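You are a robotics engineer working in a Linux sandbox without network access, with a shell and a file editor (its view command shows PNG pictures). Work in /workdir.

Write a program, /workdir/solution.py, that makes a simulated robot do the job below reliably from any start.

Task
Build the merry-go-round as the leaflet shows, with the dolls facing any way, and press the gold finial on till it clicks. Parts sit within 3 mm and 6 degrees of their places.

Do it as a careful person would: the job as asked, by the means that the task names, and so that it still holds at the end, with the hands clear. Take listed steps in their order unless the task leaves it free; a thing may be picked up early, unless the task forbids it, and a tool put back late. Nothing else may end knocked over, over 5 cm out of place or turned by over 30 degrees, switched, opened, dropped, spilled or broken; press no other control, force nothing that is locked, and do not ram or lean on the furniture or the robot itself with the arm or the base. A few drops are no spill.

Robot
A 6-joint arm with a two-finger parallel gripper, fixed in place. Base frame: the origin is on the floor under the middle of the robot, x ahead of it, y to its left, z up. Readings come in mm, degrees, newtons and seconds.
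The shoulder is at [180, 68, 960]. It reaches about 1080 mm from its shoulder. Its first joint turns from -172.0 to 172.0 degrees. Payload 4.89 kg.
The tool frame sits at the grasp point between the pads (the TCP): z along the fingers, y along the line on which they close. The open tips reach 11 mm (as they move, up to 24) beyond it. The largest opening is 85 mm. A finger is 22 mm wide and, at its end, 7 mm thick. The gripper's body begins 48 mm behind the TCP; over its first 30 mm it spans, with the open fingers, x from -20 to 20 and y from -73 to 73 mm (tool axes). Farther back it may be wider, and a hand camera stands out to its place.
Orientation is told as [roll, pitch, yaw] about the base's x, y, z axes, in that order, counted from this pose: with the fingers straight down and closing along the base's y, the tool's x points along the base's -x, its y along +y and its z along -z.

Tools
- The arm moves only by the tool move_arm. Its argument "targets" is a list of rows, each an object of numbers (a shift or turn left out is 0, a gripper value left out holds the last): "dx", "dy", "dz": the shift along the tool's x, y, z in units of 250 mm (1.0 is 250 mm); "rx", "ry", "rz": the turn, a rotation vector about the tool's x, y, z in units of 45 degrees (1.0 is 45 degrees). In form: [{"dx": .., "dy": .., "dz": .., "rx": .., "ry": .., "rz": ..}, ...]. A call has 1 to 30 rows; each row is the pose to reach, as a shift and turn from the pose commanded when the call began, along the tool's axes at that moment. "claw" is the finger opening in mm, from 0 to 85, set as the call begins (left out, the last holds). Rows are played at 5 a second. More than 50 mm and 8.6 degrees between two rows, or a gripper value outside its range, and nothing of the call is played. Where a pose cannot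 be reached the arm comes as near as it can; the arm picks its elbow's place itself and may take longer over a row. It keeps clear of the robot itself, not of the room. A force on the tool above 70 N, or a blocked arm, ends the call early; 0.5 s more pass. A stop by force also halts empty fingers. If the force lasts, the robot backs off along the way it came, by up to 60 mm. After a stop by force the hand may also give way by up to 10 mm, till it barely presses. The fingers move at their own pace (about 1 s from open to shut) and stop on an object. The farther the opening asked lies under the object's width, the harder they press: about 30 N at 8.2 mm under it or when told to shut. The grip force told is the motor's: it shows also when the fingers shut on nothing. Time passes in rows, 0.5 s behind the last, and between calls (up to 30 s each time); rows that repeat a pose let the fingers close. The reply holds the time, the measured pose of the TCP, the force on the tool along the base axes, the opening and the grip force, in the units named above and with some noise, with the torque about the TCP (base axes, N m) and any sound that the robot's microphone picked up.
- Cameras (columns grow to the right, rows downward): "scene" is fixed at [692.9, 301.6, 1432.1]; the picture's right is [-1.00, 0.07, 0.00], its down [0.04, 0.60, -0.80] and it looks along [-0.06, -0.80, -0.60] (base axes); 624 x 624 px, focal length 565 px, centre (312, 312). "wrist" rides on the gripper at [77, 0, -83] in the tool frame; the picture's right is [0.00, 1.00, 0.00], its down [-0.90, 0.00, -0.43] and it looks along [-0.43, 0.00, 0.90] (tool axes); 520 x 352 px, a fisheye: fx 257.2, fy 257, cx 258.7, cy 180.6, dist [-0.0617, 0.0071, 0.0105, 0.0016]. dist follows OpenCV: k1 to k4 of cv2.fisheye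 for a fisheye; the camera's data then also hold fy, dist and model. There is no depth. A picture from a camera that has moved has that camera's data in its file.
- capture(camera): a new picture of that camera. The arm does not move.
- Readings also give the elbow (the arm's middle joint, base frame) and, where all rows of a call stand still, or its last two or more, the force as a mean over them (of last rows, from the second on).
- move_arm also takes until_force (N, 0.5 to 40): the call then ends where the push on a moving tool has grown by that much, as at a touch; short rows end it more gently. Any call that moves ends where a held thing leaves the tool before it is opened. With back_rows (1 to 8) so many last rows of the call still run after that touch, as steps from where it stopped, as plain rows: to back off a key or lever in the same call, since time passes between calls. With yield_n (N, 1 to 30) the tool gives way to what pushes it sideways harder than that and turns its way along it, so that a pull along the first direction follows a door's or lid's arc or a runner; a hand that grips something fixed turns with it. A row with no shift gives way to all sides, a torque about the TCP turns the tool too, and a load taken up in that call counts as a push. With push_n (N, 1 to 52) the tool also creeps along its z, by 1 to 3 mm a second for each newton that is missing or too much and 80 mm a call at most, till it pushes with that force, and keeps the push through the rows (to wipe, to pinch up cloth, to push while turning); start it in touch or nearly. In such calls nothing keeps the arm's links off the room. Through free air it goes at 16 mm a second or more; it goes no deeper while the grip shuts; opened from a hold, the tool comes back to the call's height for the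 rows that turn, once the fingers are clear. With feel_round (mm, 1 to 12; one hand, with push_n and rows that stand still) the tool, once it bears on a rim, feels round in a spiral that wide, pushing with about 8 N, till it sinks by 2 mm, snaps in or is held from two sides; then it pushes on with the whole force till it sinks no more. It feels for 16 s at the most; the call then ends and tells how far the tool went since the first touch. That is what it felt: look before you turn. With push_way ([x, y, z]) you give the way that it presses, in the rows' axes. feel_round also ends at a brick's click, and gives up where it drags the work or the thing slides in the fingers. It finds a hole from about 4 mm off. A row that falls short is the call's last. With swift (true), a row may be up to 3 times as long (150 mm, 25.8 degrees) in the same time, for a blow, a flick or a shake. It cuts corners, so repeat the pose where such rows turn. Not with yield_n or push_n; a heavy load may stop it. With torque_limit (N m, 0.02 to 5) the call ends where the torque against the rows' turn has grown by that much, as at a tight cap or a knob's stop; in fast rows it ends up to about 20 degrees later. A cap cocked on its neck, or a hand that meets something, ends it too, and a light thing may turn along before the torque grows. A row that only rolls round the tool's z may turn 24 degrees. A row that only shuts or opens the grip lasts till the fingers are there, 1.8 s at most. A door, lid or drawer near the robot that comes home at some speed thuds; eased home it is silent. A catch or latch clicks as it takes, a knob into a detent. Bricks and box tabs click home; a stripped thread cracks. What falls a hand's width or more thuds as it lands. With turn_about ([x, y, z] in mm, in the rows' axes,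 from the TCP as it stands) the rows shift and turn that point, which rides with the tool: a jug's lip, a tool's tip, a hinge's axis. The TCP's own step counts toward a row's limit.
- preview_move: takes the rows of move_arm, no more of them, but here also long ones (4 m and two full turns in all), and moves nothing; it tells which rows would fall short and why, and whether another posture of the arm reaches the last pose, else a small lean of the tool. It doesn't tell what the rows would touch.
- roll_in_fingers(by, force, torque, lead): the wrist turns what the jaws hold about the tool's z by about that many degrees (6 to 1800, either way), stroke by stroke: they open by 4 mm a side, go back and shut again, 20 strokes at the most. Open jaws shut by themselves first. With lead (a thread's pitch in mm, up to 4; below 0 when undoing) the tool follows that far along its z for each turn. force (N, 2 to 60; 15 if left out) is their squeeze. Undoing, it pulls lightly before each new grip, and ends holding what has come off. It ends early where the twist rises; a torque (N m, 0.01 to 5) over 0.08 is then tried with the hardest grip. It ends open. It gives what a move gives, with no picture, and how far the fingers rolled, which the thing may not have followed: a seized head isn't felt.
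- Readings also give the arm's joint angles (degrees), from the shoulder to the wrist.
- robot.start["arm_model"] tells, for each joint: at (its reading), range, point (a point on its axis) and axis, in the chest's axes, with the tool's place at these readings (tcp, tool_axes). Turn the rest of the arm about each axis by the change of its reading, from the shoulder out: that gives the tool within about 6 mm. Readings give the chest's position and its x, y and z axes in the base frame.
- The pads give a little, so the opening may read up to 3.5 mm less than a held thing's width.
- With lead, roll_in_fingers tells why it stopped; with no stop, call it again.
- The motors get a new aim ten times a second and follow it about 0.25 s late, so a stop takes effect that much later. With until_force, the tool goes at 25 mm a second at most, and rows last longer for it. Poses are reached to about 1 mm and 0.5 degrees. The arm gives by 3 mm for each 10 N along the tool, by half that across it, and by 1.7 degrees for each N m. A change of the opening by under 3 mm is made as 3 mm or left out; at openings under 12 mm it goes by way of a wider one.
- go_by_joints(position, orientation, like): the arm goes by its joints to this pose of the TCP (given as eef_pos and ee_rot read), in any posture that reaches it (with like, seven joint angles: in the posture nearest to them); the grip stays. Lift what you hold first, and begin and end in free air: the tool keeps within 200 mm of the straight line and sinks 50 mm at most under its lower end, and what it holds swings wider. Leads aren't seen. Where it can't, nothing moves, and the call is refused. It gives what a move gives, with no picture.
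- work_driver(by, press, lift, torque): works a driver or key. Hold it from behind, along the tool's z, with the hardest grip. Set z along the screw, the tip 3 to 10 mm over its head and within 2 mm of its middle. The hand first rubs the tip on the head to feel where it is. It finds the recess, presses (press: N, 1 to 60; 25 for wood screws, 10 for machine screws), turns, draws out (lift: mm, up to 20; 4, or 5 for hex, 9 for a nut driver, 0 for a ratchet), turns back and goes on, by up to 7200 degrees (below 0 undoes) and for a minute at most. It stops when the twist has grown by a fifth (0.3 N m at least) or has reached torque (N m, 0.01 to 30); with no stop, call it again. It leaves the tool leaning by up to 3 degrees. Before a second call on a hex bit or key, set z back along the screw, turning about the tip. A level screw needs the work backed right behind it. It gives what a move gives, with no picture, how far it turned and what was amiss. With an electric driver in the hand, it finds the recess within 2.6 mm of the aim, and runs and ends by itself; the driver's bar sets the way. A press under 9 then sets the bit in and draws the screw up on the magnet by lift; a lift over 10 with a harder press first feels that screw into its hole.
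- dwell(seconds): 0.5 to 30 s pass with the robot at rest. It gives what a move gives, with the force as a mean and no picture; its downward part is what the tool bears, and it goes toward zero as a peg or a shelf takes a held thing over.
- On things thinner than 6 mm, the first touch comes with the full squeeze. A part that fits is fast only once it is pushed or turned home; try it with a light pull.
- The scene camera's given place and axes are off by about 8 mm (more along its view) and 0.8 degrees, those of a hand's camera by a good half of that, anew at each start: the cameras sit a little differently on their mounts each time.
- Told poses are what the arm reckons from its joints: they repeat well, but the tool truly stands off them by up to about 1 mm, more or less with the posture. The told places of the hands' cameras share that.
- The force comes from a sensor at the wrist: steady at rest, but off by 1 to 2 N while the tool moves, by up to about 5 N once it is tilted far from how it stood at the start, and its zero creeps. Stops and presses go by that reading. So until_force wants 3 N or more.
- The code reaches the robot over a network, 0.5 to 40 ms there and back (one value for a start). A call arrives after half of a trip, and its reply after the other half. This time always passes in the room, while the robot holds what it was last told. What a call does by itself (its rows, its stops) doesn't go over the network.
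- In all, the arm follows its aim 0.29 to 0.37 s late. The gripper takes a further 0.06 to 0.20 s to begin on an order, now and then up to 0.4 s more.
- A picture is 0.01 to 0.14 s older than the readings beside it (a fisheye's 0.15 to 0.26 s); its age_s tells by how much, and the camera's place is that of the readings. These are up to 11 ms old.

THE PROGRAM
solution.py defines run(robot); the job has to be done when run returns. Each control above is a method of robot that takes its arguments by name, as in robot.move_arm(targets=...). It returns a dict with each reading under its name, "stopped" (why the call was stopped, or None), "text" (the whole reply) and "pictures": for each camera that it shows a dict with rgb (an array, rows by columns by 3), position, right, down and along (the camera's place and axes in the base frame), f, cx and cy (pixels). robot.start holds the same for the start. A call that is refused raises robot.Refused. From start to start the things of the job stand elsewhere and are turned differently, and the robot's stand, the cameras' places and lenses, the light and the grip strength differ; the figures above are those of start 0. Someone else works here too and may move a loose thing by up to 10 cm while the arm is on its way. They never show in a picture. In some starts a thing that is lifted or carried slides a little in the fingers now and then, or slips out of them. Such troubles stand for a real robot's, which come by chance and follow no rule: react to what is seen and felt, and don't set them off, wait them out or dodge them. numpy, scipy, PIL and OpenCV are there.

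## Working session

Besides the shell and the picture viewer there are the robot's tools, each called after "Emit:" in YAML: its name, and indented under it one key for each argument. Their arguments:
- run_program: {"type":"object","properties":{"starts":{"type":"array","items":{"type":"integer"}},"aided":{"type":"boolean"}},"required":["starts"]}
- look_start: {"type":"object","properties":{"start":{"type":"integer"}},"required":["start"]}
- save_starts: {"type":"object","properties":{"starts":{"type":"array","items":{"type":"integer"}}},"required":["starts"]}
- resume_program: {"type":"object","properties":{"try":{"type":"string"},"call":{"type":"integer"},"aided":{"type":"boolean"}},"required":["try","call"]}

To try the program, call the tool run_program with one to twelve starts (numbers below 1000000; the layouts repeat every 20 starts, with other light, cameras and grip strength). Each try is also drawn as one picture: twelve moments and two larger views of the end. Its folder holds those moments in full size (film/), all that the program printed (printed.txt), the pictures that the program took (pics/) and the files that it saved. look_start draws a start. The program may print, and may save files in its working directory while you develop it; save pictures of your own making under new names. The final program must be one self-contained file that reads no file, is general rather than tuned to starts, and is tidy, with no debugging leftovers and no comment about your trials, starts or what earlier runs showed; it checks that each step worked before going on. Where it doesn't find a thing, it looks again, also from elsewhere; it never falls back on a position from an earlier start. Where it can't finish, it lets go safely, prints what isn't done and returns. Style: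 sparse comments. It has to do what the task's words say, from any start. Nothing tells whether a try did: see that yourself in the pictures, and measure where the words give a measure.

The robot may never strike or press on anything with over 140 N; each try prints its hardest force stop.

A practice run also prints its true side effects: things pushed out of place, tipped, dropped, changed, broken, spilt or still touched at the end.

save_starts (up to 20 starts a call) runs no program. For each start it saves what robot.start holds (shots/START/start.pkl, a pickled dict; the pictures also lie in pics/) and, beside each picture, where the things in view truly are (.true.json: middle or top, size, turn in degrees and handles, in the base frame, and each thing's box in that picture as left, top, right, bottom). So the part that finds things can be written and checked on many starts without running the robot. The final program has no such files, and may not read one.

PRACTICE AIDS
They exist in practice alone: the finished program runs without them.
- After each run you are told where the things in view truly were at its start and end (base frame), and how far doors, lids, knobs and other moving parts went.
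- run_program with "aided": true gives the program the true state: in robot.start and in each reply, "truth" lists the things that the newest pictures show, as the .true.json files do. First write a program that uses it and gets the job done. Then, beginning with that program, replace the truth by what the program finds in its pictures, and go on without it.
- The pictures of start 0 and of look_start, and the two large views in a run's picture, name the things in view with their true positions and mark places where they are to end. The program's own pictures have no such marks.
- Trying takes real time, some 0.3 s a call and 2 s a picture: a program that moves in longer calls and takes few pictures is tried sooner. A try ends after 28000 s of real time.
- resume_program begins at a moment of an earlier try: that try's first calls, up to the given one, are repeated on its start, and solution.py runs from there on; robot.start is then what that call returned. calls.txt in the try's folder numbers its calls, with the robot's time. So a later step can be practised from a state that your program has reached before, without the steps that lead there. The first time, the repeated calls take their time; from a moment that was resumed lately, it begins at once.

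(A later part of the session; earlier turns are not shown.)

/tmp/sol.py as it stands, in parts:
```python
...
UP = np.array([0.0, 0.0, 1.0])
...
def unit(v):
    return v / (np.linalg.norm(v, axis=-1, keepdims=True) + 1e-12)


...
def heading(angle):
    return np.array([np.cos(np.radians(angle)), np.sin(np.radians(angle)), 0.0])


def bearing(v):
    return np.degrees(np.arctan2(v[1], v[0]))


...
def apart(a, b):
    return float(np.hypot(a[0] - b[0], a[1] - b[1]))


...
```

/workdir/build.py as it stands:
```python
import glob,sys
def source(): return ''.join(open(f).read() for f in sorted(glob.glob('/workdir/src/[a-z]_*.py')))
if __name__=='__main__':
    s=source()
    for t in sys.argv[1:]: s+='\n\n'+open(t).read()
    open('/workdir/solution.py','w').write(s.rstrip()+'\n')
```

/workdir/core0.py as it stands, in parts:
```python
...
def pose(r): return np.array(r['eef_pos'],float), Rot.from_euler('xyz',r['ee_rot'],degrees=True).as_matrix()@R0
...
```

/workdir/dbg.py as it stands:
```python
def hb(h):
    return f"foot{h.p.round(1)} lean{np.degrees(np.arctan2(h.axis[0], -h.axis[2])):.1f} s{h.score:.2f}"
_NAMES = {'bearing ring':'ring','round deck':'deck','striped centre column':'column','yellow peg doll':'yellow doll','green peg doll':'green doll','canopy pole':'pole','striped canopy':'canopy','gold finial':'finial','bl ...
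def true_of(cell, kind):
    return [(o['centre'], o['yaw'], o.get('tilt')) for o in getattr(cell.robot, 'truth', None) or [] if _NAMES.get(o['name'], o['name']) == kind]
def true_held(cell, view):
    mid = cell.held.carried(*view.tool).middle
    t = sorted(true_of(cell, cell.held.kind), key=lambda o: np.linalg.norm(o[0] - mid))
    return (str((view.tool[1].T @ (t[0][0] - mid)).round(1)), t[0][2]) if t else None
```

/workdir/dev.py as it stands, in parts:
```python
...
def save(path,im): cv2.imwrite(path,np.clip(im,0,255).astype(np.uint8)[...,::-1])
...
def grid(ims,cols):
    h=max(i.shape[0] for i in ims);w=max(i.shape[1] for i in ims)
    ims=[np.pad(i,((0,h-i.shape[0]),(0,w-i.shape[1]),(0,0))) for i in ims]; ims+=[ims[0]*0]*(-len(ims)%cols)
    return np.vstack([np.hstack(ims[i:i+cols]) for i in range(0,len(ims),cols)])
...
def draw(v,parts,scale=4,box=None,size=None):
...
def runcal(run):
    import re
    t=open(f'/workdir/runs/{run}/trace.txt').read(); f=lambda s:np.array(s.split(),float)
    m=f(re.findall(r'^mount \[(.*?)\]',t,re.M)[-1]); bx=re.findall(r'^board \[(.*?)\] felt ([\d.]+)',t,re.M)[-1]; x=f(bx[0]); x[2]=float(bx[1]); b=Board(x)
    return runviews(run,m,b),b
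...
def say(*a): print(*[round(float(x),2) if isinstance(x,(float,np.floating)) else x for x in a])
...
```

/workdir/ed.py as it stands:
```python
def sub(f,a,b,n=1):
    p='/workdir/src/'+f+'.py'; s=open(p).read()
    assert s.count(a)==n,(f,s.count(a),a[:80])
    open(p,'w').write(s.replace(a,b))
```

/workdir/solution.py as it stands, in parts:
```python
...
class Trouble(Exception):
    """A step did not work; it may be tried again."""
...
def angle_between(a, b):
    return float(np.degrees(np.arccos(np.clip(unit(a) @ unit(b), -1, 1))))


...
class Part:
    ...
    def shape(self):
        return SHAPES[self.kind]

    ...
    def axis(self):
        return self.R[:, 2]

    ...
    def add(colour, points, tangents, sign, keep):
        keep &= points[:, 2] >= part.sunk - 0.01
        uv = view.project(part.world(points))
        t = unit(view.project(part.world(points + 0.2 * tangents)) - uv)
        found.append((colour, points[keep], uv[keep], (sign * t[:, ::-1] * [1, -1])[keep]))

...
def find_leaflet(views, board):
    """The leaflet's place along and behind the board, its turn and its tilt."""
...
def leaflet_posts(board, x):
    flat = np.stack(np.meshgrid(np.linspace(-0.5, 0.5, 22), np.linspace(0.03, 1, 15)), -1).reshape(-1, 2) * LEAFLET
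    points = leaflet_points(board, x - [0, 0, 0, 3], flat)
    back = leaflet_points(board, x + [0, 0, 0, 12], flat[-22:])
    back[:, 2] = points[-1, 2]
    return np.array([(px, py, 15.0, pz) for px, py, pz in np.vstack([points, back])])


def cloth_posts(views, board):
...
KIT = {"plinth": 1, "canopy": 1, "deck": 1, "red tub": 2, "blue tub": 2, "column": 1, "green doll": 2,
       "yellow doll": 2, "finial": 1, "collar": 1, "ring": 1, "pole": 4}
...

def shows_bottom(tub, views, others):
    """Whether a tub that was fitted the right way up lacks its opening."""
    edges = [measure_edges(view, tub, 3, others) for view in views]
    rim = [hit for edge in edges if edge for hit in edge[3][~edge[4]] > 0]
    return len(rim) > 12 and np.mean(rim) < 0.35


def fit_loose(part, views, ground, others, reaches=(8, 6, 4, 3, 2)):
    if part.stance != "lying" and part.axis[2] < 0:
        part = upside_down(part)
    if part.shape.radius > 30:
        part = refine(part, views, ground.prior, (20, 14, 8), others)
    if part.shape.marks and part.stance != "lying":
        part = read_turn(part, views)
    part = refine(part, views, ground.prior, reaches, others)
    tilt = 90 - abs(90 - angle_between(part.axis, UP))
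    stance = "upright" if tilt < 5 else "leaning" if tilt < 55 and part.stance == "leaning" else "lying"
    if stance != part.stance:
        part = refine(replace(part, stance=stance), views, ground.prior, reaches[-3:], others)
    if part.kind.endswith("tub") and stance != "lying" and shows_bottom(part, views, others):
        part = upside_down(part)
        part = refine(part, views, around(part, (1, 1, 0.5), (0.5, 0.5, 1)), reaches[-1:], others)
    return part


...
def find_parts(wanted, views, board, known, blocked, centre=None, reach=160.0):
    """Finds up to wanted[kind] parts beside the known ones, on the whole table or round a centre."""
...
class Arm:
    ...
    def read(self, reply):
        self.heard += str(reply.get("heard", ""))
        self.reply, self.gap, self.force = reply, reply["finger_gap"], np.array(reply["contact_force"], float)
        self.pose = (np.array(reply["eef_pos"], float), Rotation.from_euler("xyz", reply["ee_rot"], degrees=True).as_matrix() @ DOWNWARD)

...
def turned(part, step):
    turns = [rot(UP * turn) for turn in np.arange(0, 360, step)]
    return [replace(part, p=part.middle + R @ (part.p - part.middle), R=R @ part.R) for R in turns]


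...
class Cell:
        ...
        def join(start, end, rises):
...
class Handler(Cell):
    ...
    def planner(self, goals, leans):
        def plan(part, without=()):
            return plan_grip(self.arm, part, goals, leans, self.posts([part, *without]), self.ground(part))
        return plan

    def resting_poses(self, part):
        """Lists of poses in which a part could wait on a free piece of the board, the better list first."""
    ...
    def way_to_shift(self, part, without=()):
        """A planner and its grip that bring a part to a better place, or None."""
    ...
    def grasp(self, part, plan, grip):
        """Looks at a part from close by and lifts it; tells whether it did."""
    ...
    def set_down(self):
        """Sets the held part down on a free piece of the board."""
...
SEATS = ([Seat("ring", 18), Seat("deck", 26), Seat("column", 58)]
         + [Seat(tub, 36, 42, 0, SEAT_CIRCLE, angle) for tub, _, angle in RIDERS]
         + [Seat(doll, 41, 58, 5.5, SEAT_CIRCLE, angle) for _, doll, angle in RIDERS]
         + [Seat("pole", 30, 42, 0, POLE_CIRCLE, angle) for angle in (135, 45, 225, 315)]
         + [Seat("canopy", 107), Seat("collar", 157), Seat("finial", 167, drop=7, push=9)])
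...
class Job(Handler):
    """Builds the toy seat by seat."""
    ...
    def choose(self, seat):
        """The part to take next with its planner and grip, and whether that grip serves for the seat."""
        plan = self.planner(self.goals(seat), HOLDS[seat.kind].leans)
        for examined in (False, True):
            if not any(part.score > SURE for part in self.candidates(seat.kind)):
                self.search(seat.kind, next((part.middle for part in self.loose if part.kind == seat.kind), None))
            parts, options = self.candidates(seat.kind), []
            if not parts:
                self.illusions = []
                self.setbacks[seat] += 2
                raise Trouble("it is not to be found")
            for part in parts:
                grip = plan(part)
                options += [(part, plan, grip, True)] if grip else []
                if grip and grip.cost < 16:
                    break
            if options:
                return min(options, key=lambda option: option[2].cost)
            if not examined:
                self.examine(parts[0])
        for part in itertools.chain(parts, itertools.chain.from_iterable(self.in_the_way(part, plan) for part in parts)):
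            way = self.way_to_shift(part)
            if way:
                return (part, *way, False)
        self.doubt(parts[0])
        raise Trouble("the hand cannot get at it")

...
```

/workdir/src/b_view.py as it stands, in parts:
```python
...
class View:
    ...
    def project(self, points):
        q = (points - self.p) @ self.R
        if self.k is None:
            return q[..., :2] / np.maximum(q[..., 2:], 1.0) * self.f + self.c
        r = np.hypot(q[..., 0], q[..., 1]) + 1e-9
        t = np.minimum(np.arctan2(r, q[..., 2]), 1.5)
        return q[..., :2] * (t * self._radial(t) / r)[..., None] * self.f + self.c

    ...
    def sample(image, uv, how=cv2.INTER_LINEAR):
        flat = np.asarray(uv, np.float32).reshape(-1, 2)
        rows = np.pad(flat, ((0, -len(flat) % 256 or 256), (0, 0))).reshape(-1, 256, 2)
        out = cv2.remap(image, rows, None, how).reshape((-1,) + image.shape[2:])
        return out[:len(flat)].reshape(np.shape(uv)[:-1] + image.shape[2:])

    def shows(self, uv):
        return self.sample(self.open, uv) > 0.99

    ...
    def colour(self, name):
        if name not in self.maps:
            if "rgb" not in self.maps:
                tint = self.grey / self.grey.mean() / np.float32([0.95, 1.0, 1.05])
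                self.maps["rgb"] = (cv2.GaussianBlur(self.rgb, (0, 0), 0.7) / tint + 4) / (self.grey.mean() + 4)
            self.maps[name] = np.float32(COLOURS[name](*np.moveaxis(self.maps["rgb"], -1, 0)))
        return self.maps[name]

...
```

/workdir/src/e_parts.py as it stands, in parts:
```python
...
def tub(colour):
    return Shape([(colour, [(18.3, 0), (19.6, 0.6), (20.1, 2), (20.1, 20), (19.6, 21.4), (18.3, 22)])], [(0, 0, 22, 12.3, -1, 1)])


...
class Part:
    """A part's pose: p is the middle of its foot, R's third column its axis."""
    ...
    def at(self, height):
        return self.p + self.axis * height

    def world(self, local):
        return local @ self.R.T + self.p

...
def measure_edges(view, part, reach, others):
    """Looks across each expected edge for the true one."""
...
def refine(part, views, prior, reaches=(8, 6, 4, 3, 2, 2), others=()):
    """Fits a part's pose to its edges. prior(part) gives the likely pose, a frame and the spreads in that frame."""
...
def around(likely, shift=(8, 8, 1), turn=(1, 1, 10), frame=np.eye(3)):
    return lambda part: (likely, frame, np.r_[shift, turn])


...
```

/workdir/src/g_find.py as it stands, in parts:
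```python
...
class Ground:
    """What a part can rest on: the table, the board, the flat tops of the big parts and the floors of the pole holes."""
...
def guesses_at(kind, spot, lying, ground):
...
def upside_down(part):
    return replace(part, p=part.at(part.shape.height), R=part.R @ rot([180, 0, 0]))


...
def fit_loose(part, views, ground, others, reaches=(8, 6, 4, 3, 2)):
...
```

View /workdir/runs/020_start99/film.png

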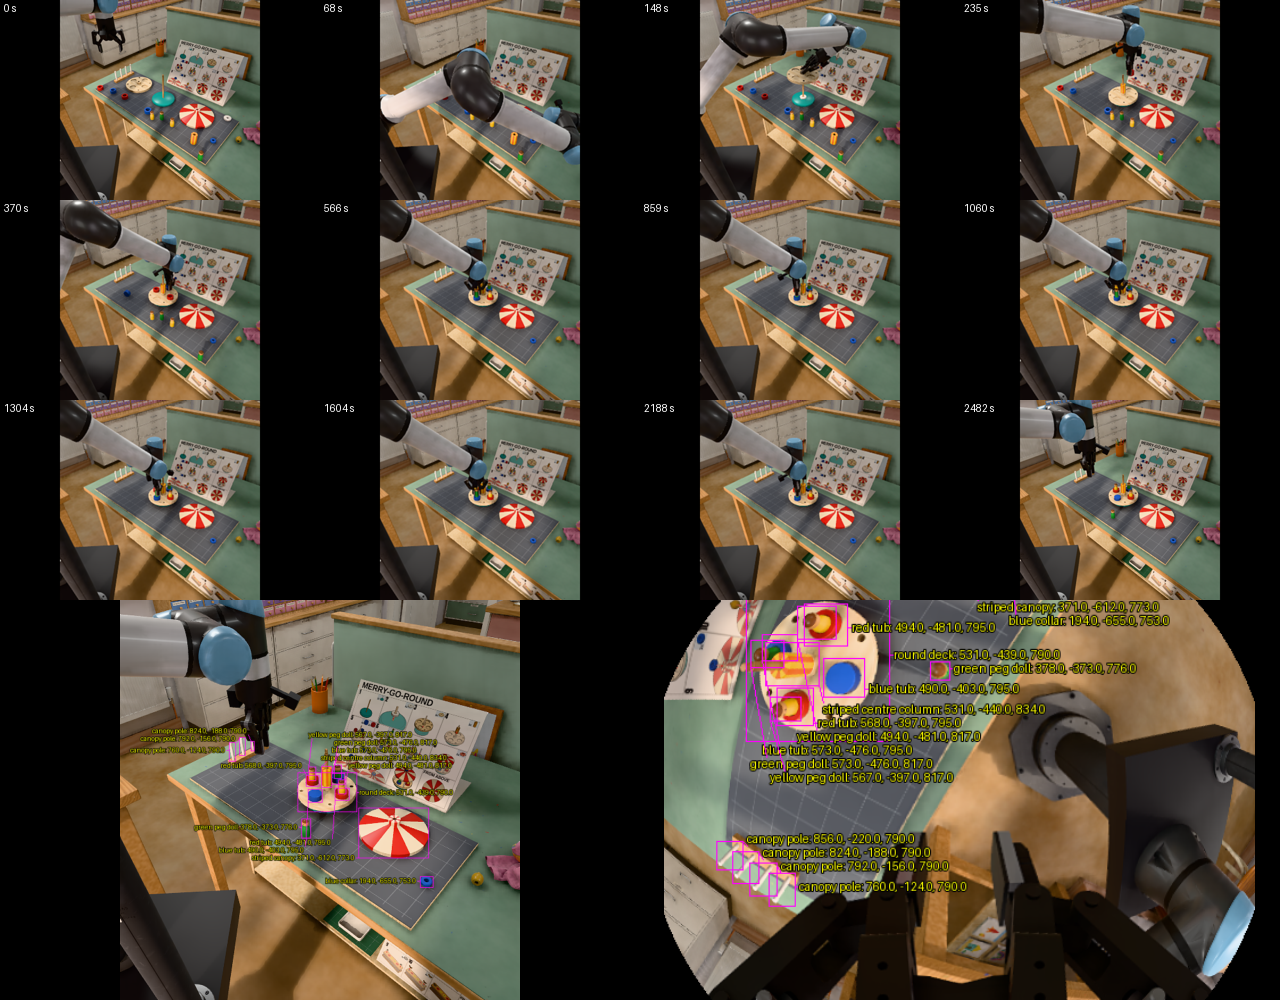

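```bash
cd /workdir; cat > /tmp/t2.py <<'E'
from dev import *
import re
def rim(part,views,others=()):
    edges=[measure_edges(view,part,3,others) for view in views]
    return np.array([hit for edge in edges if edge for hit in edge[3][~edge[4]]>0])
ims=[]
for run,pos,rng in(('020_start99',(596.6,-219.3),(186,216)),('019_start45',(528.7,-444.4),(180,235)),('019_start49',(484,-360),(185,240))):
    V,b=runcal(run); g=Ground(b)
    for n,v in V.items():
        if not rng[0]<=n<=rng[1]: continue
        t=[o for o in v.truth or [] if o['name']=='blue tub' and apart(o['centre'],pos)<25 and o['centre'][2]<775 and o['tilt']>45]
        if not t: continue
        c=np.array(t[0]['centre'],float)
        if not v.shows(v.project(c[None]))[0] or np.linalg.norm(c-v.p)>380: continue
        fits=[fit_loose(x,[v],g,[]) for x in guesses_at('blue tub',c,True,g)]
        f=max(fits,key=lambda f:f.score); a,bb=rim(f,[v]),rim(upside_down(f),[v])
        print(run,n,f.stance,round(f.score,2),'axis',round(bearing(f.axis)),'facing',round(unit(v.p-f.middle)@f.axis,2),'rim',a.sum(),len(a),'other',bb.sum(),len(bb),'d',round(np.linalg.norm(c-v.p)))
        ims.append(draw(v,[f],size=200))
save('v/ph.png',grid(ims[:18],6))
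E
./py /tmp/t2.py
```

```text
020_start99 190 lying 0.8 axis 151 facing -0.51 rim 0.0 0 other 24 24 d 269
020_start99 198 lying 0.7 axis -29 facing -0.16 rim 0.0 0 other 0.0 0 d 218
019_start45 184 lying 0.78 axis 1 facing -0.34 rim 0.0 0 other 0.0 0 d 307
019_start45 212 lying 0.71 axis 180 facing -0.14 rim 0.0 0 other 0.0 0 d 331
019_start45 215 lying 0.86 axis 0 facing -0.3 rim 0.0 0 other 0.0 0 d 193
019_start49 198 lying 0.8 axis 91 facing 0.06 rim 0.0 0 other 0.0 0 d 262
019_start49 202 lying 0.78 axis 92 facing -0.47 rim 0.0 0 other 6 17 d 373
019_start49 229 lying 0.82 axis -90 facing -0.31 rim 0.0 0 other 0.0 0 d 190
```

View /workdir/v/ph.png

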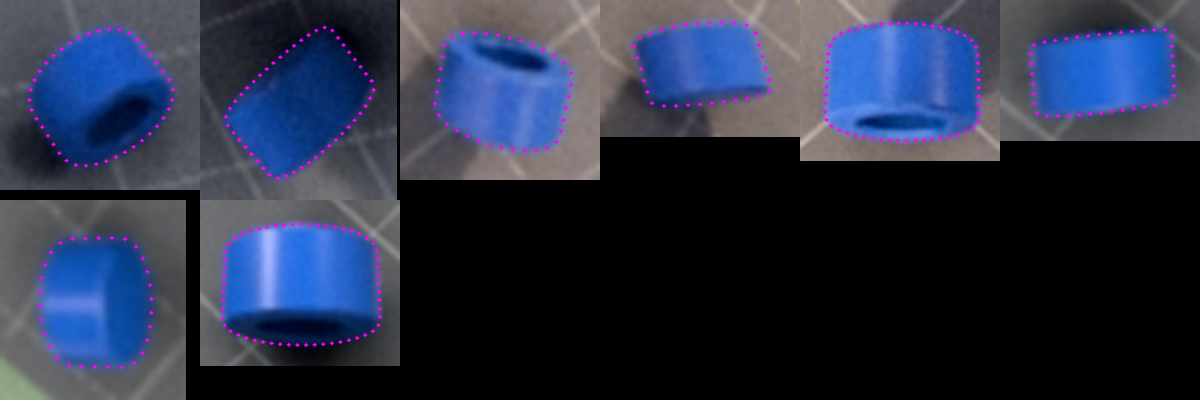

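```bash
cd /workdir; cat > /tmp/t3.py <<'E'
from dev import *
def dark(tub,v):
    ring=np.array([heading(a) for a in range(0,360,15)])
    uv=v.project(tub.world(np.array([8.5,16.3])[:,None,None]*ring+22*UP))
    if not v.shows(uv).all(): return None
    a,b=v.sample(v.colour('light'),uv)
    return np.median(b-a)
out=[]
for run in ('020_start99','019_start45','019_start49','019_start50','019_start63','019_start78','017_start45','017_start47','017_start71','016_start55','020_start81'):
    V,b=runcal(run)
    for n,v in V.items():
        if n>(520 if run=='020_start99' else 260): break
        for o in v.truth or []:
            if not o['name'].endswith('tub'): continue
            c=np.array(o['centre'],float); d=np.linalg.norm(c-v.p)
            inv=o['tilt']>150
            if (c[2]>772 and not inv) or d>400 or d<150 or not v.shows(v.project(c[None]))[0]: continue
            if inv:
                h=Part(o['name'],c-11*UP,np.eye(3)); f=refine(h,[v],around(h,(3,3,1),(1,1,1)),(5,3,2))
            elif o['tilt']>45: f=max([fit_loose(x,[v],Ground(b),[]) for x in guesses_at(o['name'],c,True,Ground(b))],key=lambda f:f.score)
            else:
                h=Part(o['name'],c-11*UP,np.eye(3),stance='leaning' if o['tilt']>4 else 'upright'); f=refine(h,[v],Ground(b).prior,(6,4,3,2))
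            if f.score<0.4: continue
            if unit(v.p-f.middle)@f.axis<0: f=upside_down(f)
            fac=unit(v.p-f.at(22))@f.axis; k=dark(f,v)
            if k is not None and fac>0.2: out.append((run,n,o['name'][:3],'inv' if inv else 'lying' if o['tilt']>45 else 'up',round(fac,2),round(float(k),2),round(d)))
for st in('inv','lying'):
    print(st,[(r[1],r[4],r[5]) for r in out if r[3]==st])
for col in('red','blu'):
    k=np.array([r[5] for r in out if r[3]=='up' and r[2]==col]); print(col,len(k),np.percentile(k,[0,1,5,25,50,75,100]))
print(sorted([r for r in out if r[3]=='up'],key=lambda r:r[5])[:10])
E
./py /tmp/t3.py
```

```text
inv [(239, np.float64(1.0), -0.01), (241, np.float64(0.69), 0.03), (247, np.float64(0.84), -0.02), (263, np.float64(1.0), -0.03), (275, np.float64(0.77), -0.03), (287, np.float64(0.92), -0.0), (289, np.float64(0.68), -0.11), (295, np.float64(0.73), -0.07), (311, np.float64(0.98), -0.0), (488, np.float64(0.94), -0.04), (490, np.float64(0.86), 0.03), (492, np.float64(0.72), -0.01)]
lying [(190, np.float64(0.47), 1.04), (217, np.float64(0.82), -0.02), (184, np.float64(0.31), 0.78), (215, np.float64(0.24), 0.46), (200, np.float64(0.67), -0.04), (202, np.float64(0.45), 0.06), (229, np.float64(0.26), 1.28)]
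red 108 [-0.08  0.1   1.29  1.62  1.77  2.14  3.24]
blu 189 [1.05 1.21 1.41 1.67 1.89 2.19 3.62]
[('019_start78', 74, 'red', 'up', np.float64(0.37), -0.08, 318), ('019_start78', 68, 'red', 'up', np.float64(0.37), 0.06, 318), ('017_start45', 103, 'red', 'up', np.float64(0.85), 0.63, 200), ('019_start45', 139, 'blu', 'up', np.float64(0.39), 1.05, 390), ('019_start63', 125, 'blu', 'up', np.float64(0.59), 1.2, 339), ('019_start63', 131, 'blu', 'up', np.float64(0.59), 1.21, 339), ('020_start81', 57, 'red', 'up', np.float64(0.41), 1.23, 331), ('020_start81', 125, 'blu', 'up', np.float64(0.36), 1.25, 379), ('019_start63', 2, 'red', 'up', np.float64(0.98), 1.26, 306), ('020_start81', 63, 'red', 'up', np.float64(0.4), 1.27, 330)]
```

```bash
cd /workdir; cat > /tmp/e4.py <<'E'
from ed import sub
sub("g_find", '''def shows_bottom(tub, views, others):
    """Whether a tub that was fitted the right way up lacks its opening."""
    edges = [measure_edges(view, tub, 3, others) for view in views]
    rim = [hit for edge in edges if edge for hit in edge[3][~edge[4]] > 0]
    return len(rim) > 12 and np.mean(rim) < 0.35
''', '''def hollowness(tub, views):
    """How much darker than its rim the middle of a tub's top looks; a middling value where no view shows it."""
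    top = tub.shape.height
    rings = tub.world(np.array([[radius * heading(angle) + top * UP for angle in range(0, 360, 15)] for radius in (8.5, 16.3)]))
    facing = [view for view in views if unit(view.p - tub.at(top)) @ tub.axis > 0.22 and view.shows(view.project(rings)).all()]
    return max((np.median(np.diff(view.sample(view.colour("light"), view.project(rings)), axis=0)) for view in facing), default=0.35)
''')
sub("g_find", '''    if part.stance != "lying" and part.axis[2] < 0:
        part = upside_down(part)
''', '''    inverted = part.stance != "lying" and part.axis[2] < 0
    if inverted:
        part = upside_down(part)
''')
sub("g_find", '''    if part.kind.endswith("tub") and stance != "lying" and shows_bottom(part, views, others):
        part = upside_down(part)
        part = refine(part, views, around(part, (1, 1, 0.5), (0.5, 0.5, 1)), reaches[-1:], others)
    return part
''', '''    if part.kind.endswith("tub") and hollowness(upside_down(part), views) + 0.01 * inverted > hollowness(part, views):
        part = upside_down(part)
        part = refine(part, views, around(part, (1, 1, 0.5), (0.5, 0.5, 1)), reaches[-1:], others)
    return part
''')
sub("l_job", '''            for part in parts:
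                grip = plan(part)
''', '''            for part in parts:
                # A tub on its side is stood up first, so that its opening is seen before it goes in.
                grip = None if part.kind.endswith("tub") and part.stance == "lying" else plan(part)
''')
E
./py /tmp/e4.py; cat > x8.py <<'E'
_run8 = run
def run(robot):
    k = int(abs(robot.start["eef_pos"][0]) * 10) % 4
    did = set()
    insert = Job.insert
    def insert8(self, seat):
        global hollowness
        if seat == SEATS[3 + k] and seat not in did:
            did.add(seat)
            self.set_down()
            rest, keep = self.resting_poses, hollowness
            try:
                self.resting_poses = lambda part: [rest(part)[1]]
                part = self.loose[-1]
                plan = self.planner(self.resting_poses(part)[0], (45, 56, -45, -56, 64))
                grip = plan(part)
                if grip and self.grasp(part, plan, grip):
                    self.set_down()
                    self.resting_poses, hollowness = rest, lambda *a: 0.35
                    self.loose[-1] = part = upside_down(self.loose[-1])
                    say("TEST laid")
                    way = k != 1 and self.way_to_shift(part)
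                    if way and self.grasp(part, *way):
                        self.set_down()
                        say("TEST inverted")
            finally:
                self.resting_poses, hollowness = rest, keep
            raise Trouble("TEST flipped")
        return insert(self, seat)
    Job.insert = insert8
    _run8(robot)
E
python3 build.py dbg.py x8.py rec.py; cp solution.py snap/021.py; cat > /tmp/t4.py <<'E'
from dev import *
for run in ('020_start99','019_start78','017_start45'):
    V,b=runcal(run); vs=[V[n] for n in (2,4,6,8,10,12,14)]
    fx=np.vstack([leaflet_posts(b,find_leaflet(vs,b)),cloth_posts(vs,b)])
    P=find_parts(KIT,vs,b,[],fx); print(run,len(P),[(p.kind[:3],p.stance,round(p.axis[2],2),round(p.score,2)) for p in P if p.kind.endswith('tub')])
V,b=runcal('020_start99')
f=max([fit_loose(x,[V[190]],Ground(b),[]) for x in guesses_at('blue tub',np.array([596.6,-219.3,768]),True,Ground(b))],key=lambda f:f.score); print(bearing(f.axis),f.score)
E
./py /tmp/t4.py
```

```text
020_start99 19 [('blu', 'upright', np.float64(1.0), np.float64(0.83)), ('red', 'upright', np.float64(1.0), np.float64(0.82)), ('red', 'upright', np.float64(1.0), np.float64(0.79)), ('blu', 'upright', np.float64(1.0), np.float64(0.78))]
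019_start78 19 [('blu', 'upright', np.float64(1.0), np.float64(0.84)), ('red', 'upright', np.float64(1.0), np.float64(0.82)), ('blu', 'upright', np.float64(1.0), np.float64(0.75)), ('red', 'leaning', np.float64(0.91), np.float64(0.69))]
017_start45 19 [('red', 'upright', np.float64(1.0), np.float64(0.84)), ('blu', 'upright', np.float64(1.0), np.float64(0.84)), ('blu', 'upright', np.float64(1.0), np.float64(0.83)), ('red', 'upright', np.float64(1.0), np.float64(0.83))]
-28.26192596467172 0.7358693039989035
```

Emit:
run_program:
  starts: [60,82,85,89,93,99]
  aided: true

```text
start 60: the program ran to its end; ended at 1451 s after 795 calls; force stops 0; side effects: none; picture: runs/021_start60/film.png
truly, at the start (base frame, mm): bearing ring middle [490.0, -858.0, 752.0], turned 162.0 degrees; round deck middle [841.0, -354.0, 764.0], turned -135.0 degrees; striped centre column middle [274.0, -746.0, 768.0], turned -176.0 degrees; red tub middle [691.0, -210.0, 759.0], turned 145.0 degrees; yellow peg doll middle [389.0, -621.0, 776.0], turned -158.0 degrees; canopy pole middle [902.0, -194.0, 790.0], turned -135.0 degrees; blue tub middle [774.0, -187.0, 759.0], turned -135.0 degrees; green peg doll middle [471.0, -495.0, 776.0], turned -152.0 degrees; canopy pole middle [933.0, -226.0, 790.0], turned -135.0 degrees; red tub middle [742.0, -267.0, 759.0], turned 126.0 degrees; yellow peg doll middle [458.0, -567.0, 776.0], turned -150.0 degrees; canopy pole middle [965.0, -258.0, 790.0], turned -135.0 degrees; blue tub middle [528.0, -433.0, 759.0], turned -92.0 degrees; green peg doll middle [417.0, -771.0, 776.0], turned -27.0 degrees; canopy pole middle [997.0, -290.0, 790.0], turned -135.0 degrees; striped canopy middle [513.0, -682.0, 773.0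], turned -135.0 degrees
truly, at the end (base frame, mm): round deck middle [672.0, -509.0, 790.0], turned -136.0 degrees; yellow peg doll middle [712.0, -470.0, 817.0], turned -133.0 degrees; canopy pole middle [748.0, -511.0, 820.0], turned -148.0 degrees; red tub middle [712.0, -470.0, 795.0], turned 130.0 degrees; canopy pole middle [673.0, -433.0, 820.0], turned 160.0 degrees; blue tub middle [633.0, -470.0, 795.0], turned -100.0 degrees; green peg doll middle [634.0, -470.0, 817.0], turned 2.0 degrees; canopy pole middle [596.0, -508.0, 820.0], turned -90.0 degrees; striped canopy middle [672.0, -509.0, 880.0], turned -136.0 degrees; blue collar middle [672.0, -510.0, 910.0], turned 137.0 degrees; gold finial middle [672.0, -509.0, 933.0], turned -110.0 degrees; grey project board middle [640.0, -477.0, 752.0], turned -135.0 degrees; merry-go-round plinth middle [672.0, -509.0, 837.0], turned -135.0 degrees
blue tub: TEST flipped
blue tub: it could not be taken
The merry-go-round is built.

start 82: the program ran to its end; ended at 944 s after 520 calls; force stops 0; side effects: none; picture: runs/021_start82/film.png
truly, at the start (base frame, mm): bearing ring middle [272.0, -866.0, 752.0], turned -135.0 degrees; round deck middle [650.0, -415.0, 764.0], turned -24.0 degrees; striped centre column middle [219.0, -789.0, 776.0], turned -43.0 degrees; red tub middle [857.0, -276.0, 755.0], turned 86.0 degrees; yellow peg doll middle [351.0, -525.0, 776.0], turned 4.0 degrees; canopy pole middle [725.0, -230.0, 790.0], turned -135.0 degrees; blue tub middle [597.0, -223.0, 759.0], turned -135.0 degrees; green peg doll middle [413.0, -461.0, 776.0], turned 32.0 degrees; canopy pole middle [757.0, -262.0, 790.0], turned -135.0 degrees; red tub middle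 [568.0, -279.0, 759.0], turned 129.0 degrees; yellow peg doll middle [204.0, -675.0, 776.0], turned 85.0 degrees; canopy pole middle [788.0, -294.0, 790.0], turned -135.0 degrees; blue tub middle [461.0, -372.0, 759.0], turned -22.0 degrees; green peg doll middle [81.0, -664.0, 776.0], turned 78.0 degrees; canopy pole middle [820.0, -325.0, 790.0], turned -135.0 degrees; striped canopy middle [336.0, -718.0, 773.0], turned -135.0 degrees
truly, at the end (base frame, mm): round deck middle [495.0, -545.0, 790.0], turned -45.0 degrees; yellow peg doll middle [455.0, -585.0, 817.0], turned 12.0 degrees; canopy pole middle [495.0, -621.0, 820.0], turned 9.0 degrees; red tub middle [455.0, -584.0, 795.0], turned 103.0 degrees; canopy pole middle [495.0, -469.0, 820.0], turned 169.0 degrees; blue tub middle [456.0, -505.0, 795.0], turned -151.0 degrees; green peg doll middle [456.0, -505.0, 817.0], turned 102.0 degrees; canopy pole middle [419.0, -544.0, 820.0], turned -56.0 degrees; striped canopy middle [495.0, -545.0, 880.0], turned -135.0 degrees; blue collar middle [495.0, -545.0, 910.0], turned -123.0 degrees; gold finial middle [495.0, -545.0, 933.0], turned -141.0 degrees; grey project board middle [463.0, -513.0, 752.0], turned -135.0 degrees; merry-go-round plinth middle [495.0, -545.0, 837.0], turned -135.0 degrees
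blue tub: TEST flipped
The merry-go-round is built.

start 85: the program ran to its end; ended at 1037 s after 580 calls; force stops 0; side effects: none; picture: runs/021_start85/film.png
truly, at the start (base frame, mm): bearing ring middle [378.0, -902.0, 752.0], turned -135.0 degrees; round deck middle [771.0, -424.0, 764.0], turned -135.0 degrees; striped centre column middle [208.0, -685.0, 776.0], turned 54.0 degrees; red tub middle [615.0, -263.0, 759.0], turned -101.0 degrees; yellow peg doll middle [633.0, -687.0, 776.0], turned -1.0 degrees; canopy pole middle [831.0, -265.0, 790.0], turned -135.0 degrees; blue tub middle [720.0, -239.0, 759.0], turned 125.0 degrees; green peg doll middle [535.0, -687.0, 776.0], turned 6.0 degrees; canopy pole middle [863.0, -297.0, 790.0], turned -135.0 degrees; red tub middle [662.0, -335.0, 759.0], turned 106.0 degrees; yellow peg doll middle [360.0, -669.0, 776.0], turned -81.0 degrees; canopy pole middle [894.0, -329.0, 790.0], turned -135.0 degrees; blue tub middle [549.0, -415.0, 759.0], turned 28.0 degrees; green peg doll middle [282.0, -712.0, 776.0], turned -11.0 degrees; canopy pole middle [926.0, -361.0, 790.0], turned -135.0 degrees; striped canopy middle [440.0, -772.0, 773.0], turned 133.0 degrees
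truly, at the end (base frame, mm): round deck middle [602.0, -580.0, 790.0], turned -134.0 degrees; red tub middle [641.0, -540.0, 795.0], turned 136.0 degrees; yellow peg doll middle [641.0, -540.0, 817.0], turned -30.0 degrees; canopy pole middle [678.0, -578.0, 820.0], turned 111.0 degrees; blue tub middle [561.0, -541.0, 795.0], turned 131.0 degrees; green peg doll middle [561.0, -541.0, 817.0], turned -49.0 degrees; canopy pole middle [600.0, -504.0, 820.0], turned -159.0 degrees; striped canopy middle [602.0, -580.0, 880.0], turned 106.0 degrees; blue collar middle [601.0, -580.0, 910.0], turned -141.0 degrees; gold finial middle [601.0, -580.0, 933.0], turned -119.0 degrees; grey project board middle [569.0, -548.0, 752.0], turned -135.0 degrees; merry-go-round plinth middle [601.0, -580.0, 837.0], turned -135.0 degrees
red tub: TEST flipped
The merry-go-round is built.

start 89: the program ran to its end; ended at 1040 s after 594 calls; force stops 0; side effects: none; picture: runs/021_start89/film.png
truly, at the start (base frame, mm): bearing ring middle [173.0, -773.0, 749.0], turned 51.0 degrees; round deck middle [710.0, -366.0, 764.0], turned -42.0 degrees; striped centre column middle [218.0, -675.0, 776.0], turned -147.0 degrees; red tub middle [726.0, -135.0, 759.0], turned -72.0 degrees; yellow peg doll middle [327.0, -559.0, 776.0], turned -133.0 degrees; canopy pole middle [760.0, -194.0, 790.0], turned -135.0 degrees; blue tub middle [665.0, -210.0, 759.0], turned -141.0 degrees; green peg doll middle [281.0, -576.0, 776.0], turned 55.0 degrees; canopy pole middle [792.0, -226.0, 790.0], turned -135.0 degrees; red tub middle [580.0, -240.0, 759.0], turned -135.0 degrees; yellow peg doll middle [443.0, -420.0, 776.0], turned -146.0 degrees;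 canopy pole middle [824.0, -258.0, 790.0], turned -135.0 degrees; blue tub middle [508.0, -346.0, 759.0], turned 178.0 degrees; green peg doll middle [267.0, -742.0, 776.0], turned 171.0 degrees; canopy pole middle [856.0, -290.0, 790.0], turned -135.0 degrees; striped canopy middle [401.0, -663.0, 773.0], turned 140.0 degrees
truly, at the end (base frame, mm): round deck middle [531.0, -509.0, 790.0], turned -44.0 degrees; red tub middle [570.0, -468.0, 795.0], turned -106.0 degrees; yellow peg doll middle [570.0, -468.0, 817.0], turned -118.0 degrees; blue tub middle [491.0, -469.0, 795.0], turned -124.0 degrees; canopy pole middle [529.0, -433.0, 820.0], turned 171.0 degrees; striped canopy middle [530.0, -509.0, 880.0], turned 106.0 degrees; blue collar middle [530.0, -509.0, 910.0], turned 161.0 degrees; gold finial middle [530.0, -509.0, 933.0], turned 160.0 degrees; grey project board middle [499.0, -477.0, 752.0], turned -135.0 degrees
ring: it has slid in the fingers
blue tub: TEST flipped
The merry-go-round is built.

start 93: the program ran to its end; ended at 1026 s after 585 calls; force stops 0; side effects: none; picture: runs/021_start93/film.png
truly, at the start (base frame, mm): bearing ring middle [344.0, -870.0, 752.0], turned 136.0 degrees; round deck middle [687.0, -375.0, 764.0], turned 48.0 degrees; striped centre column middle [220.0, -794.0, 776.0], turned -16.0 degrees; red tub middle [746.0, -105.0, 757.0], turned 154.0 degrees; yellow peg doll middle [380.0, -449.0, 776.0], turned 19.0 degrees; canopy pole middle [760.0, -194.0, 790.0], turned -135.0 degrees; blue tub middle [655.0, -202.0, 759.0], turned 20.0 degrees; green peg doll middle [596.0, -593.0, 776.0], turned 17.0 degrees; canopy pole middle [792.0, -226.0, 790.0], turned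 -135.0 degrees; red tub middle [613.0, -255.0, 759.0], turned -112.0 degrees; yellow peg doll middle [310.0, -552.0, 776.0], turned 87.0 degrees; canopy pole middle [824.0, -258.0, 790.0], turned -135.0 degrees; blue tub middle [525.0, -344.0, 759.0], turned -13.0 degrees; green peg doll middle [141.0, -720.0, 776.0], turned 141.0 degrees; canopy pole middle [856.0, -290.0, 790.0], turned -135.0 degrees; striped canopy middle [371.0, -682.0, 773.0], turned -135.0 degrees
truly, at the end (base frame, mm): round deck middle [531.0, -509.0, 790.0], turned 45.0 degrees; red tub middle [571.0, -470.0, 795.0], turned 117.0 degrees; canopy pole middle [607.0, -510.0, 820.0], turned 118.0 degrees; blue tub middle [492.0, -469.0, 795.0], turned 29.0 degrees; green peg doll middle [492.0, -469.0, 817.0], turned -108.0 degrees; yellow peg doll middle [571.0, -470.0, 817.0], turned 97.0 degrees; canopy pole middle [531.0, -433.0, 820.0], turned 169.0 degrees; blue tub middle [570.0, -549.0, 795.0], turned -179.0 degrees; canopy pole middle [455.0, -509.0, 820.0], turned -60.0 degrees; striped canopy middle [531.0, -510.0, 880.0], turned -135.0 degrees; blue collar middle [531.0, -509.0, 910.0], turned -90.0 degrees; gold finial middle [531.0, -509.0, 933.0], turned -101.0 degrees; grey project board middle [499.0, -477.0, 752.0], turned -135.0 degrees; merry-go-round plinth middle [531.0, -509.0, 837.0], turned -135.0 degrees
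ring: it has slid in the fingers
blue tub: it has slid in the fingers
blue tub: it has slid in the fingers
The merry-go-round is built.

start 99: the program ran to its end; ended at 1020 s after 577 calls; force stops 0; side effects: none; picture: runs/021_start99/film.png
truly, at the start (base frame, mm): bearing ring middle [339.0, -774.0, 752.0], turned 3.0 degrees; round deck middle [700.0, -283.0, 764.0], turned -135.0 degrees; striped centre column middle [194.0, -561.0, 776.0], turned 79.0 degrees; red tub middle [675.0, -25.0, 759.0], turned -162.0 degrees; yellow peg doll middle [368.0, -368.0, 776.0], turned -52.0 degrees; canopy pole middle [760.0, -124.0, 790.0], turned -135.0 degrees; blue tub middle [633.0, -117.0, 759.0], turned -135.0 degrees; green peg doll middle [362.0, -420.0, 776.0], turned 10.0 degrees; canopy pole middle [792.0, -156.0, 790.0], turned -135.0 degrees; red tub middle [566.0, -200.0, 759.0], turned -105.0 degrees; yellow peg doll middle [310.0, -471.0, 776.0], turned -160.0 degrees; canopy pole middle [824.0, -188.0, 790.0], turned -135.0 degrees; blue tub middle [422.0, -344.0, 759.0], turned -1.0 degrees; green peg doll middle [102.0, -572.0, 776.0], turned -162.0 degrees; canopy pole middle [856.0, -219.0, 790.0], turned -135.0 degrees; striped canopy middle [371.0, -612.0, 773.0], turned -135.0 degrees
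truly, at the end (base frame, mm): round deck middle [530.0, -438.0, 790.0], turned -135.0 degrees; yellow peg doll middle [491.0, -478.0, 817.0], turned -53.0 degrees; canopy pole middle [531.0, -514.0, 820.0], turned -178.0 degrees; red tub middle [490.0, -478.0, 795.0], turned -129.0 degrees; canopy pole middle [530.0, -362.0, 820.0], turned 171.0 degrees; blue tub middle [491.0, -399.0, 795.0], turned 20.0 degrees; green peg doll middle [491.0, -399.0, 817.0], turned -73.0 degrees; canopy pole middle [454.0, -439.0, 820.0], turned -60.0 degrees; striped canopy middle [530.0, -438.0, 880.0], turned -134.0 degrees; blue collar middle [530.0, -438.0, 910.0], turned 29.0 degrees; gold finial middle [530.0, -438.0, 934.0], turned -1.0 degrees; grey project board middle [498.0, -407.0, 752.0], turned -135.0 degrees; merry-go-round plinth middle [530.0, -438.0, 837.0], turned -135.0 degrees
blue tub: TEST flipped
The merry-go-round is built.
```

```bash
cd /workdir; grep -c "snap" runs/021_start*/trace.txt; grep -n "snap" runs/021_start99/trace.txt | cut -c1-220; grep -n -E "^(TROUBLE|TEST|SLID|pick blue|   found blue|   stock blue)" runs/021_start60/trace.txt | cut -c1-130 | sed -n 8,50p
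```

```text
runs/021_start60/trace.txt:1
runs/021_start82/trace.txt:1
runs/021_start85/trace.txt:1
runs/021_start89/trace.txt:1
runs/021_start93/trace.txt:1
runs/021_start99/trace.txt:1
817:  #562 t999.3 n4 {'until_force': 25} [517.4, -434.6, 929.2] [0.3, 73.5, 165.7] F [-1.2, -3.2, 22.0] g 25.9 23.2   ['heard: snap'] 
324:   stock blue tub [ 533.84 -417.33  768.32] -> [ 535.64 -439.58  768.62] 0.87
325:pick blue tub lying [ 535.64 -439.58  768.62] s 1.0 cost 9.61 foot[15.5 -0.   3.8] lean-90.0 s1.00
339:TEST inverted
340:TROUBLE blue tub TEST flipped
353:   stock blue tub [ 523.16 -428.72  768.52] -> [ 523.69 -429.06  767.95] 0.82
357:   stock blue tub [ 774.93 -188.88  747.85] -> [ 775.3  -188.51  748.07] 0.81
360:pick blue tub upright [ 775.3  -188.51  748.07] s 0.87 cost 8.33 foot[-2.  -0.  31.3] lean-0.0 s0.87
399:   stock blue tub [ 523.69 -429.06  767.95] -> [ 523.54 -428.89  767.18] 0.88
402:   stock blue tub [ 523.54 -428.89  767.18] -> [ 523.83 -428.96  767.64] 0.75
403:pick blue tub lying [ 523.83 -428.96  767.64] s 1.0 cost 1.8 foot[-15.5  -0.    4.3] lean90.0 s1.00
426:   stock blue tub [ 523.11 -428.41  768.32] -> [ 523.44 -429.75  767.44] 0.9
430:   stock blue tub [ 523.44 -429.75  767.44] -> [ 523.4  -429.74  767.7 ] 0.75
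431:pick blue tub lying [ 523.4  -429.74  767.7 ] s 1.0 cost 1.76 foot[-15.5  -0.    3.8] lean90.0 s1.00
454:   stock blue tub [ 522.98 -428.29  768.41] -> [ 522.77 -429.47  767.3 ] 0.88
458:   stock blue tub [ 522.77 -429.47  767.3 ] -> [ 522.97 -429.33  767.72] 0.77
459:pick blue tub lying [ 522.97 -429.33  767.72] s 1.0 cost 1.74 foot[-15.5  -0.    3.8] lean90.0 s1.00
482:   stock blue tub [ 522.72 -428.67  768.34] -> [ 523.1  -430.07  767.3 ] 0.91
486:   stock blue tub [ 523.1  -430.07  767.3 ] -> [ 523.33 -430.16  767.67] 0.75
487:pick blue tub lying [ 523.33 -430.16  767.67] s 1.0 cost 1.76 foot[-15.5  -0.    3.8] lean90.0 s1.00
510:   stock blue tub [ 523.43 -428.85  768.33] -> [ 523.47 -429.58  767.13] 0.88
514:   stock blue tub [ 523.47 -429.58  767.13] -> [ 523.73 -429.86  767.68] 0.75
515:pick blue tub lying [ 523.73 -429.86  767.68] s 1.0 cost 1.77 foot[-15.5   0.    4.3] lean90.0 s1.00
538:   stock blue tub [ 522.67 -428.69  768.38] -> [ 522.7  -429.71  767.04] 0.88
542:   stock blue tub [ 522.7  -429.71  767.04] -> [ 522.39 -429.51  767.44] 0.75
543:pick blue tub lying [ 522.39 -429.51  767.44] s 1.0 cost 1.69 foot[-15.5   0.    4.3] lean90.0 s1.00
566:   stock blue tub [ 522.56 -428.65  768.33] -> [ 523.04 -429.92  767.67] 0.87
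570:   stock blue tub [ 523.04 -429.92  767.67] -> [ 523.51 -429.67  767.71] 0.75
571:pick blue tub lying [ 523.51 -429.67  767.71] s 1.0 cost 1.77 foot[-15.5  -0.    3.8] lean90.0 s1.00
594:   stock blue tub [ 523.02 -428.55  768.37] -> [ 523.12 -429.81  767.24] 0.87
598:   stock blue tub [ 523.12 -429.81  767.24] -> [ 523.45 -429.74  767.76] 0.75
599:pick blue tub lying [ 523.45 -429.74  767.76] s 1.0 cost 1.78 foot[-15.5  -0.    3.8] lean90.0 s1.00
613:TROUBLE blue tub it could not be taken
628:   stock blue tub [ 522.72 -429.    768.33] -> [ 523.2  -429.97  767.92] 0.81
638:   stock blue tub [ 523.2  -429.97  767.92] -> [ 523.05 -430.24  767.38] 0.86
641:   stock blue tub [ 523.05 -430.24  767.38] -> [ 523.12 -430.18  767.43] 0.79
642:pick blue tub lying [ 523.12 -430.18  767.43] s 1.0 cost 13.75 foot[-15.5   0.    4.3] lean90.0 s1.00
666:   stock blue tub [ 539.33 -438.78  768.39] -> [ 539.82 -439.43  767.44] 0.86
671:   stock blue tub [ 539.82 -439.43  767.44] -> [ 539.52 -439.13  767.8 ] 0.79
672:pick blue tub lying [ 539.52 -439.13  767.8 ] s 1.0 cost 22.18 foot[-18.7   0.   27.2] lean55.0 s1.00
692:   stock blue tub [ 534.35 -428.04  748.32] -> [ 534.46 -427.78  748.01] 0.8
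693:pick blue tub upright [ 534.46 -427.78  748.01] s 1.0 cost 10.52 foot[-9.   0.  32.2] lean15.0 s1.00
```

```bash
cd /workdir; cat > /tmp/e5.py <<'E'
from ed import sub
sub("k_hands", '''        lists = [turned(upright, 15)] + [turned(lying, 30) + turned(flipped, 30)] * int(shape.radius < 1.2 * shape.height)
''', '''        lying_anew = [pose for pose in turned(lying, 30) + turned(flipped, 30) if angle_between(pose.axis, part.axis) > 40]
        lists = [turned(upright, 15)] + [lying_anew] * int(shape.radius < 1.2 * shape.height)
''')
sub("f_room", '''

RACK_HEIGHT = 18.0''', '')
sub("f_room", '''LEAFLET = np.array([427.0, 306.0])
''', '''LEAFLET = np.array([427.0, 306.0])
RACK_HEIGHT = 18.0
''')
sub("j_cell", '''say("board", self.board.x, "felt", height); say("mount", self.mount)''', '''say("board", self.board.x, "felt", height)
        say("mount", self.mount)''')
E
./py /tmp/e5.py; cat > build.py <<'E'
import ast,glob,sys
def source(): return '\n\n\n'.join(open(f).read().strip('\n') for f in sorted(glob.glob('/workdir/src/[a-z]_*.py')))+'\n'
def clean(s):
    drop=set()
    for n in ast.walk(ast.parse(s)):
        if isinstance(n,ast.Expr) and isinstance(n.value,ast.Call) and getattr(n.value.func,'id','')=='say': drop|=set(range(n.lineno,n.end_lineno+1))
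    return ''.join(l for i,l in enumerate(s.splitlines(True),1) if i not in drop)
if __name__=='__main__':
    s=source() if sys.argv[1:] else clean(source())
    for t in sys.argv[1:]: s+='\n\n'+open(t).read()
    ast.parse(s); open('/workdir/solution.py','w').write(s.rstrip()+'\n')
E
python3 build.py; wc solution.py; grep -n -E "say\(|true_|robot\.n\b|truth|open\(|pickle" solution.py; python3 -m pyflakes solution.py 2>&1 | head -3; cat > /tmp/un.py <<'E'
import ast,re,collections
s=open('/workdir/solution.py').read(); t=ast.parse(s)
w=collections.Counter(re.findall(r'[A-Za-z_]\w*',s))
print('once:',[n.name for n in ast.walk(t) if isinstance(n,(ast.FunctionDef,ast.ClassDef)) and w[n.name]<2])
print('names once:',sorted({n.id for n in ast.walk(t) if isinstance(n,ast.Name) and isinstance(n.ctx,ast.Store) and w[n.id]<2}))
st={n.attr for n in ast.walk(t) if isinstance(n,ast.Attribute) and isinstance(n.ctx,ast.Store)}; ld={n.attr for n in ast.walk(t) if isinstance(n,ast.Attribute) and isinstance(n.ctx,ast.Load)}
print('attr never read:',st-ld)
for f in ast.walk(t):
    if isinstance(f,ast.FunctionDef):
        L={n.id for n in ast.walk(f) if isinstance(n,ast.Name) and isinstance(n.ctx,ast.Load)}
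        S={n.id for n in ast.walk(f) if isinstance(n,ast.Name) and isinstance(n.ctx,ast.Store)}|{a.arg for a in f.args.args}
        if S-L-{'_','self'}: print(f.name,S-L-{'_','self'})
print('colours',[c for c in re.findall(r'^    "(\w+)": (?:lambda|pale)',s,re.M) if s.count(f'"{c}"')<2])
print('imports',[a.asname or a.name for n in t.body if isinstance(n,(ast.Import,ast.ImportFrom)) for a in n.names if w[a.asname or a.name]<2])
print('long',[(i,len(l)) for i,l in enumerate(s.split('\n'),1) if len(l)>150])
E
python3 /tmp/un.py; grep -n "^ *#" solution.py
```

```text
  2025  12687 101681 solution.py
python3.13: No module named pyflakes
once: ['__post_init__']
names once: ['CAMERA_AT']
attr never read: {'force'}
survey {'mount'}
colours []
imports []
long [(99, 164), (418, 165), (553, 161), (880, 152), (1076, 151), (1277, 153), (1285, 157)]
74:# ---------------------------------------------------------------- pictures
198:# ---------------------------------------------------------------- the hand's shape
239:# ---------------------------------------------------------------- the board
356:# ---------------------------------------------------------------- the parts
642:# ---------------------------------------------------------------- the things round the parts
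716:# ---------------------------------------------------------------- finding parts
908:# ---------------------------------------------------------------- the arm
1079:# ---------------------------------------------------------------- choosing grips
1192:            # Beside a step in the floor the fingers may go down into the gap or stay above the step.
1233:# ---------------------------------------------------------------- looking and moving
1235:# Camera places (u, v, height) over the board with the tool's yaw from the board's and its lean.
1481:# ---------------------------------------------------------------- taking and setting down
1656:# ---------------------------------------------------------------- the job
1775:                # A tub on its side is stood up first, so that its opening is seen before it goes in.
1851:            # A part that has slid in the fingers comes home early, each time at the same height.
```

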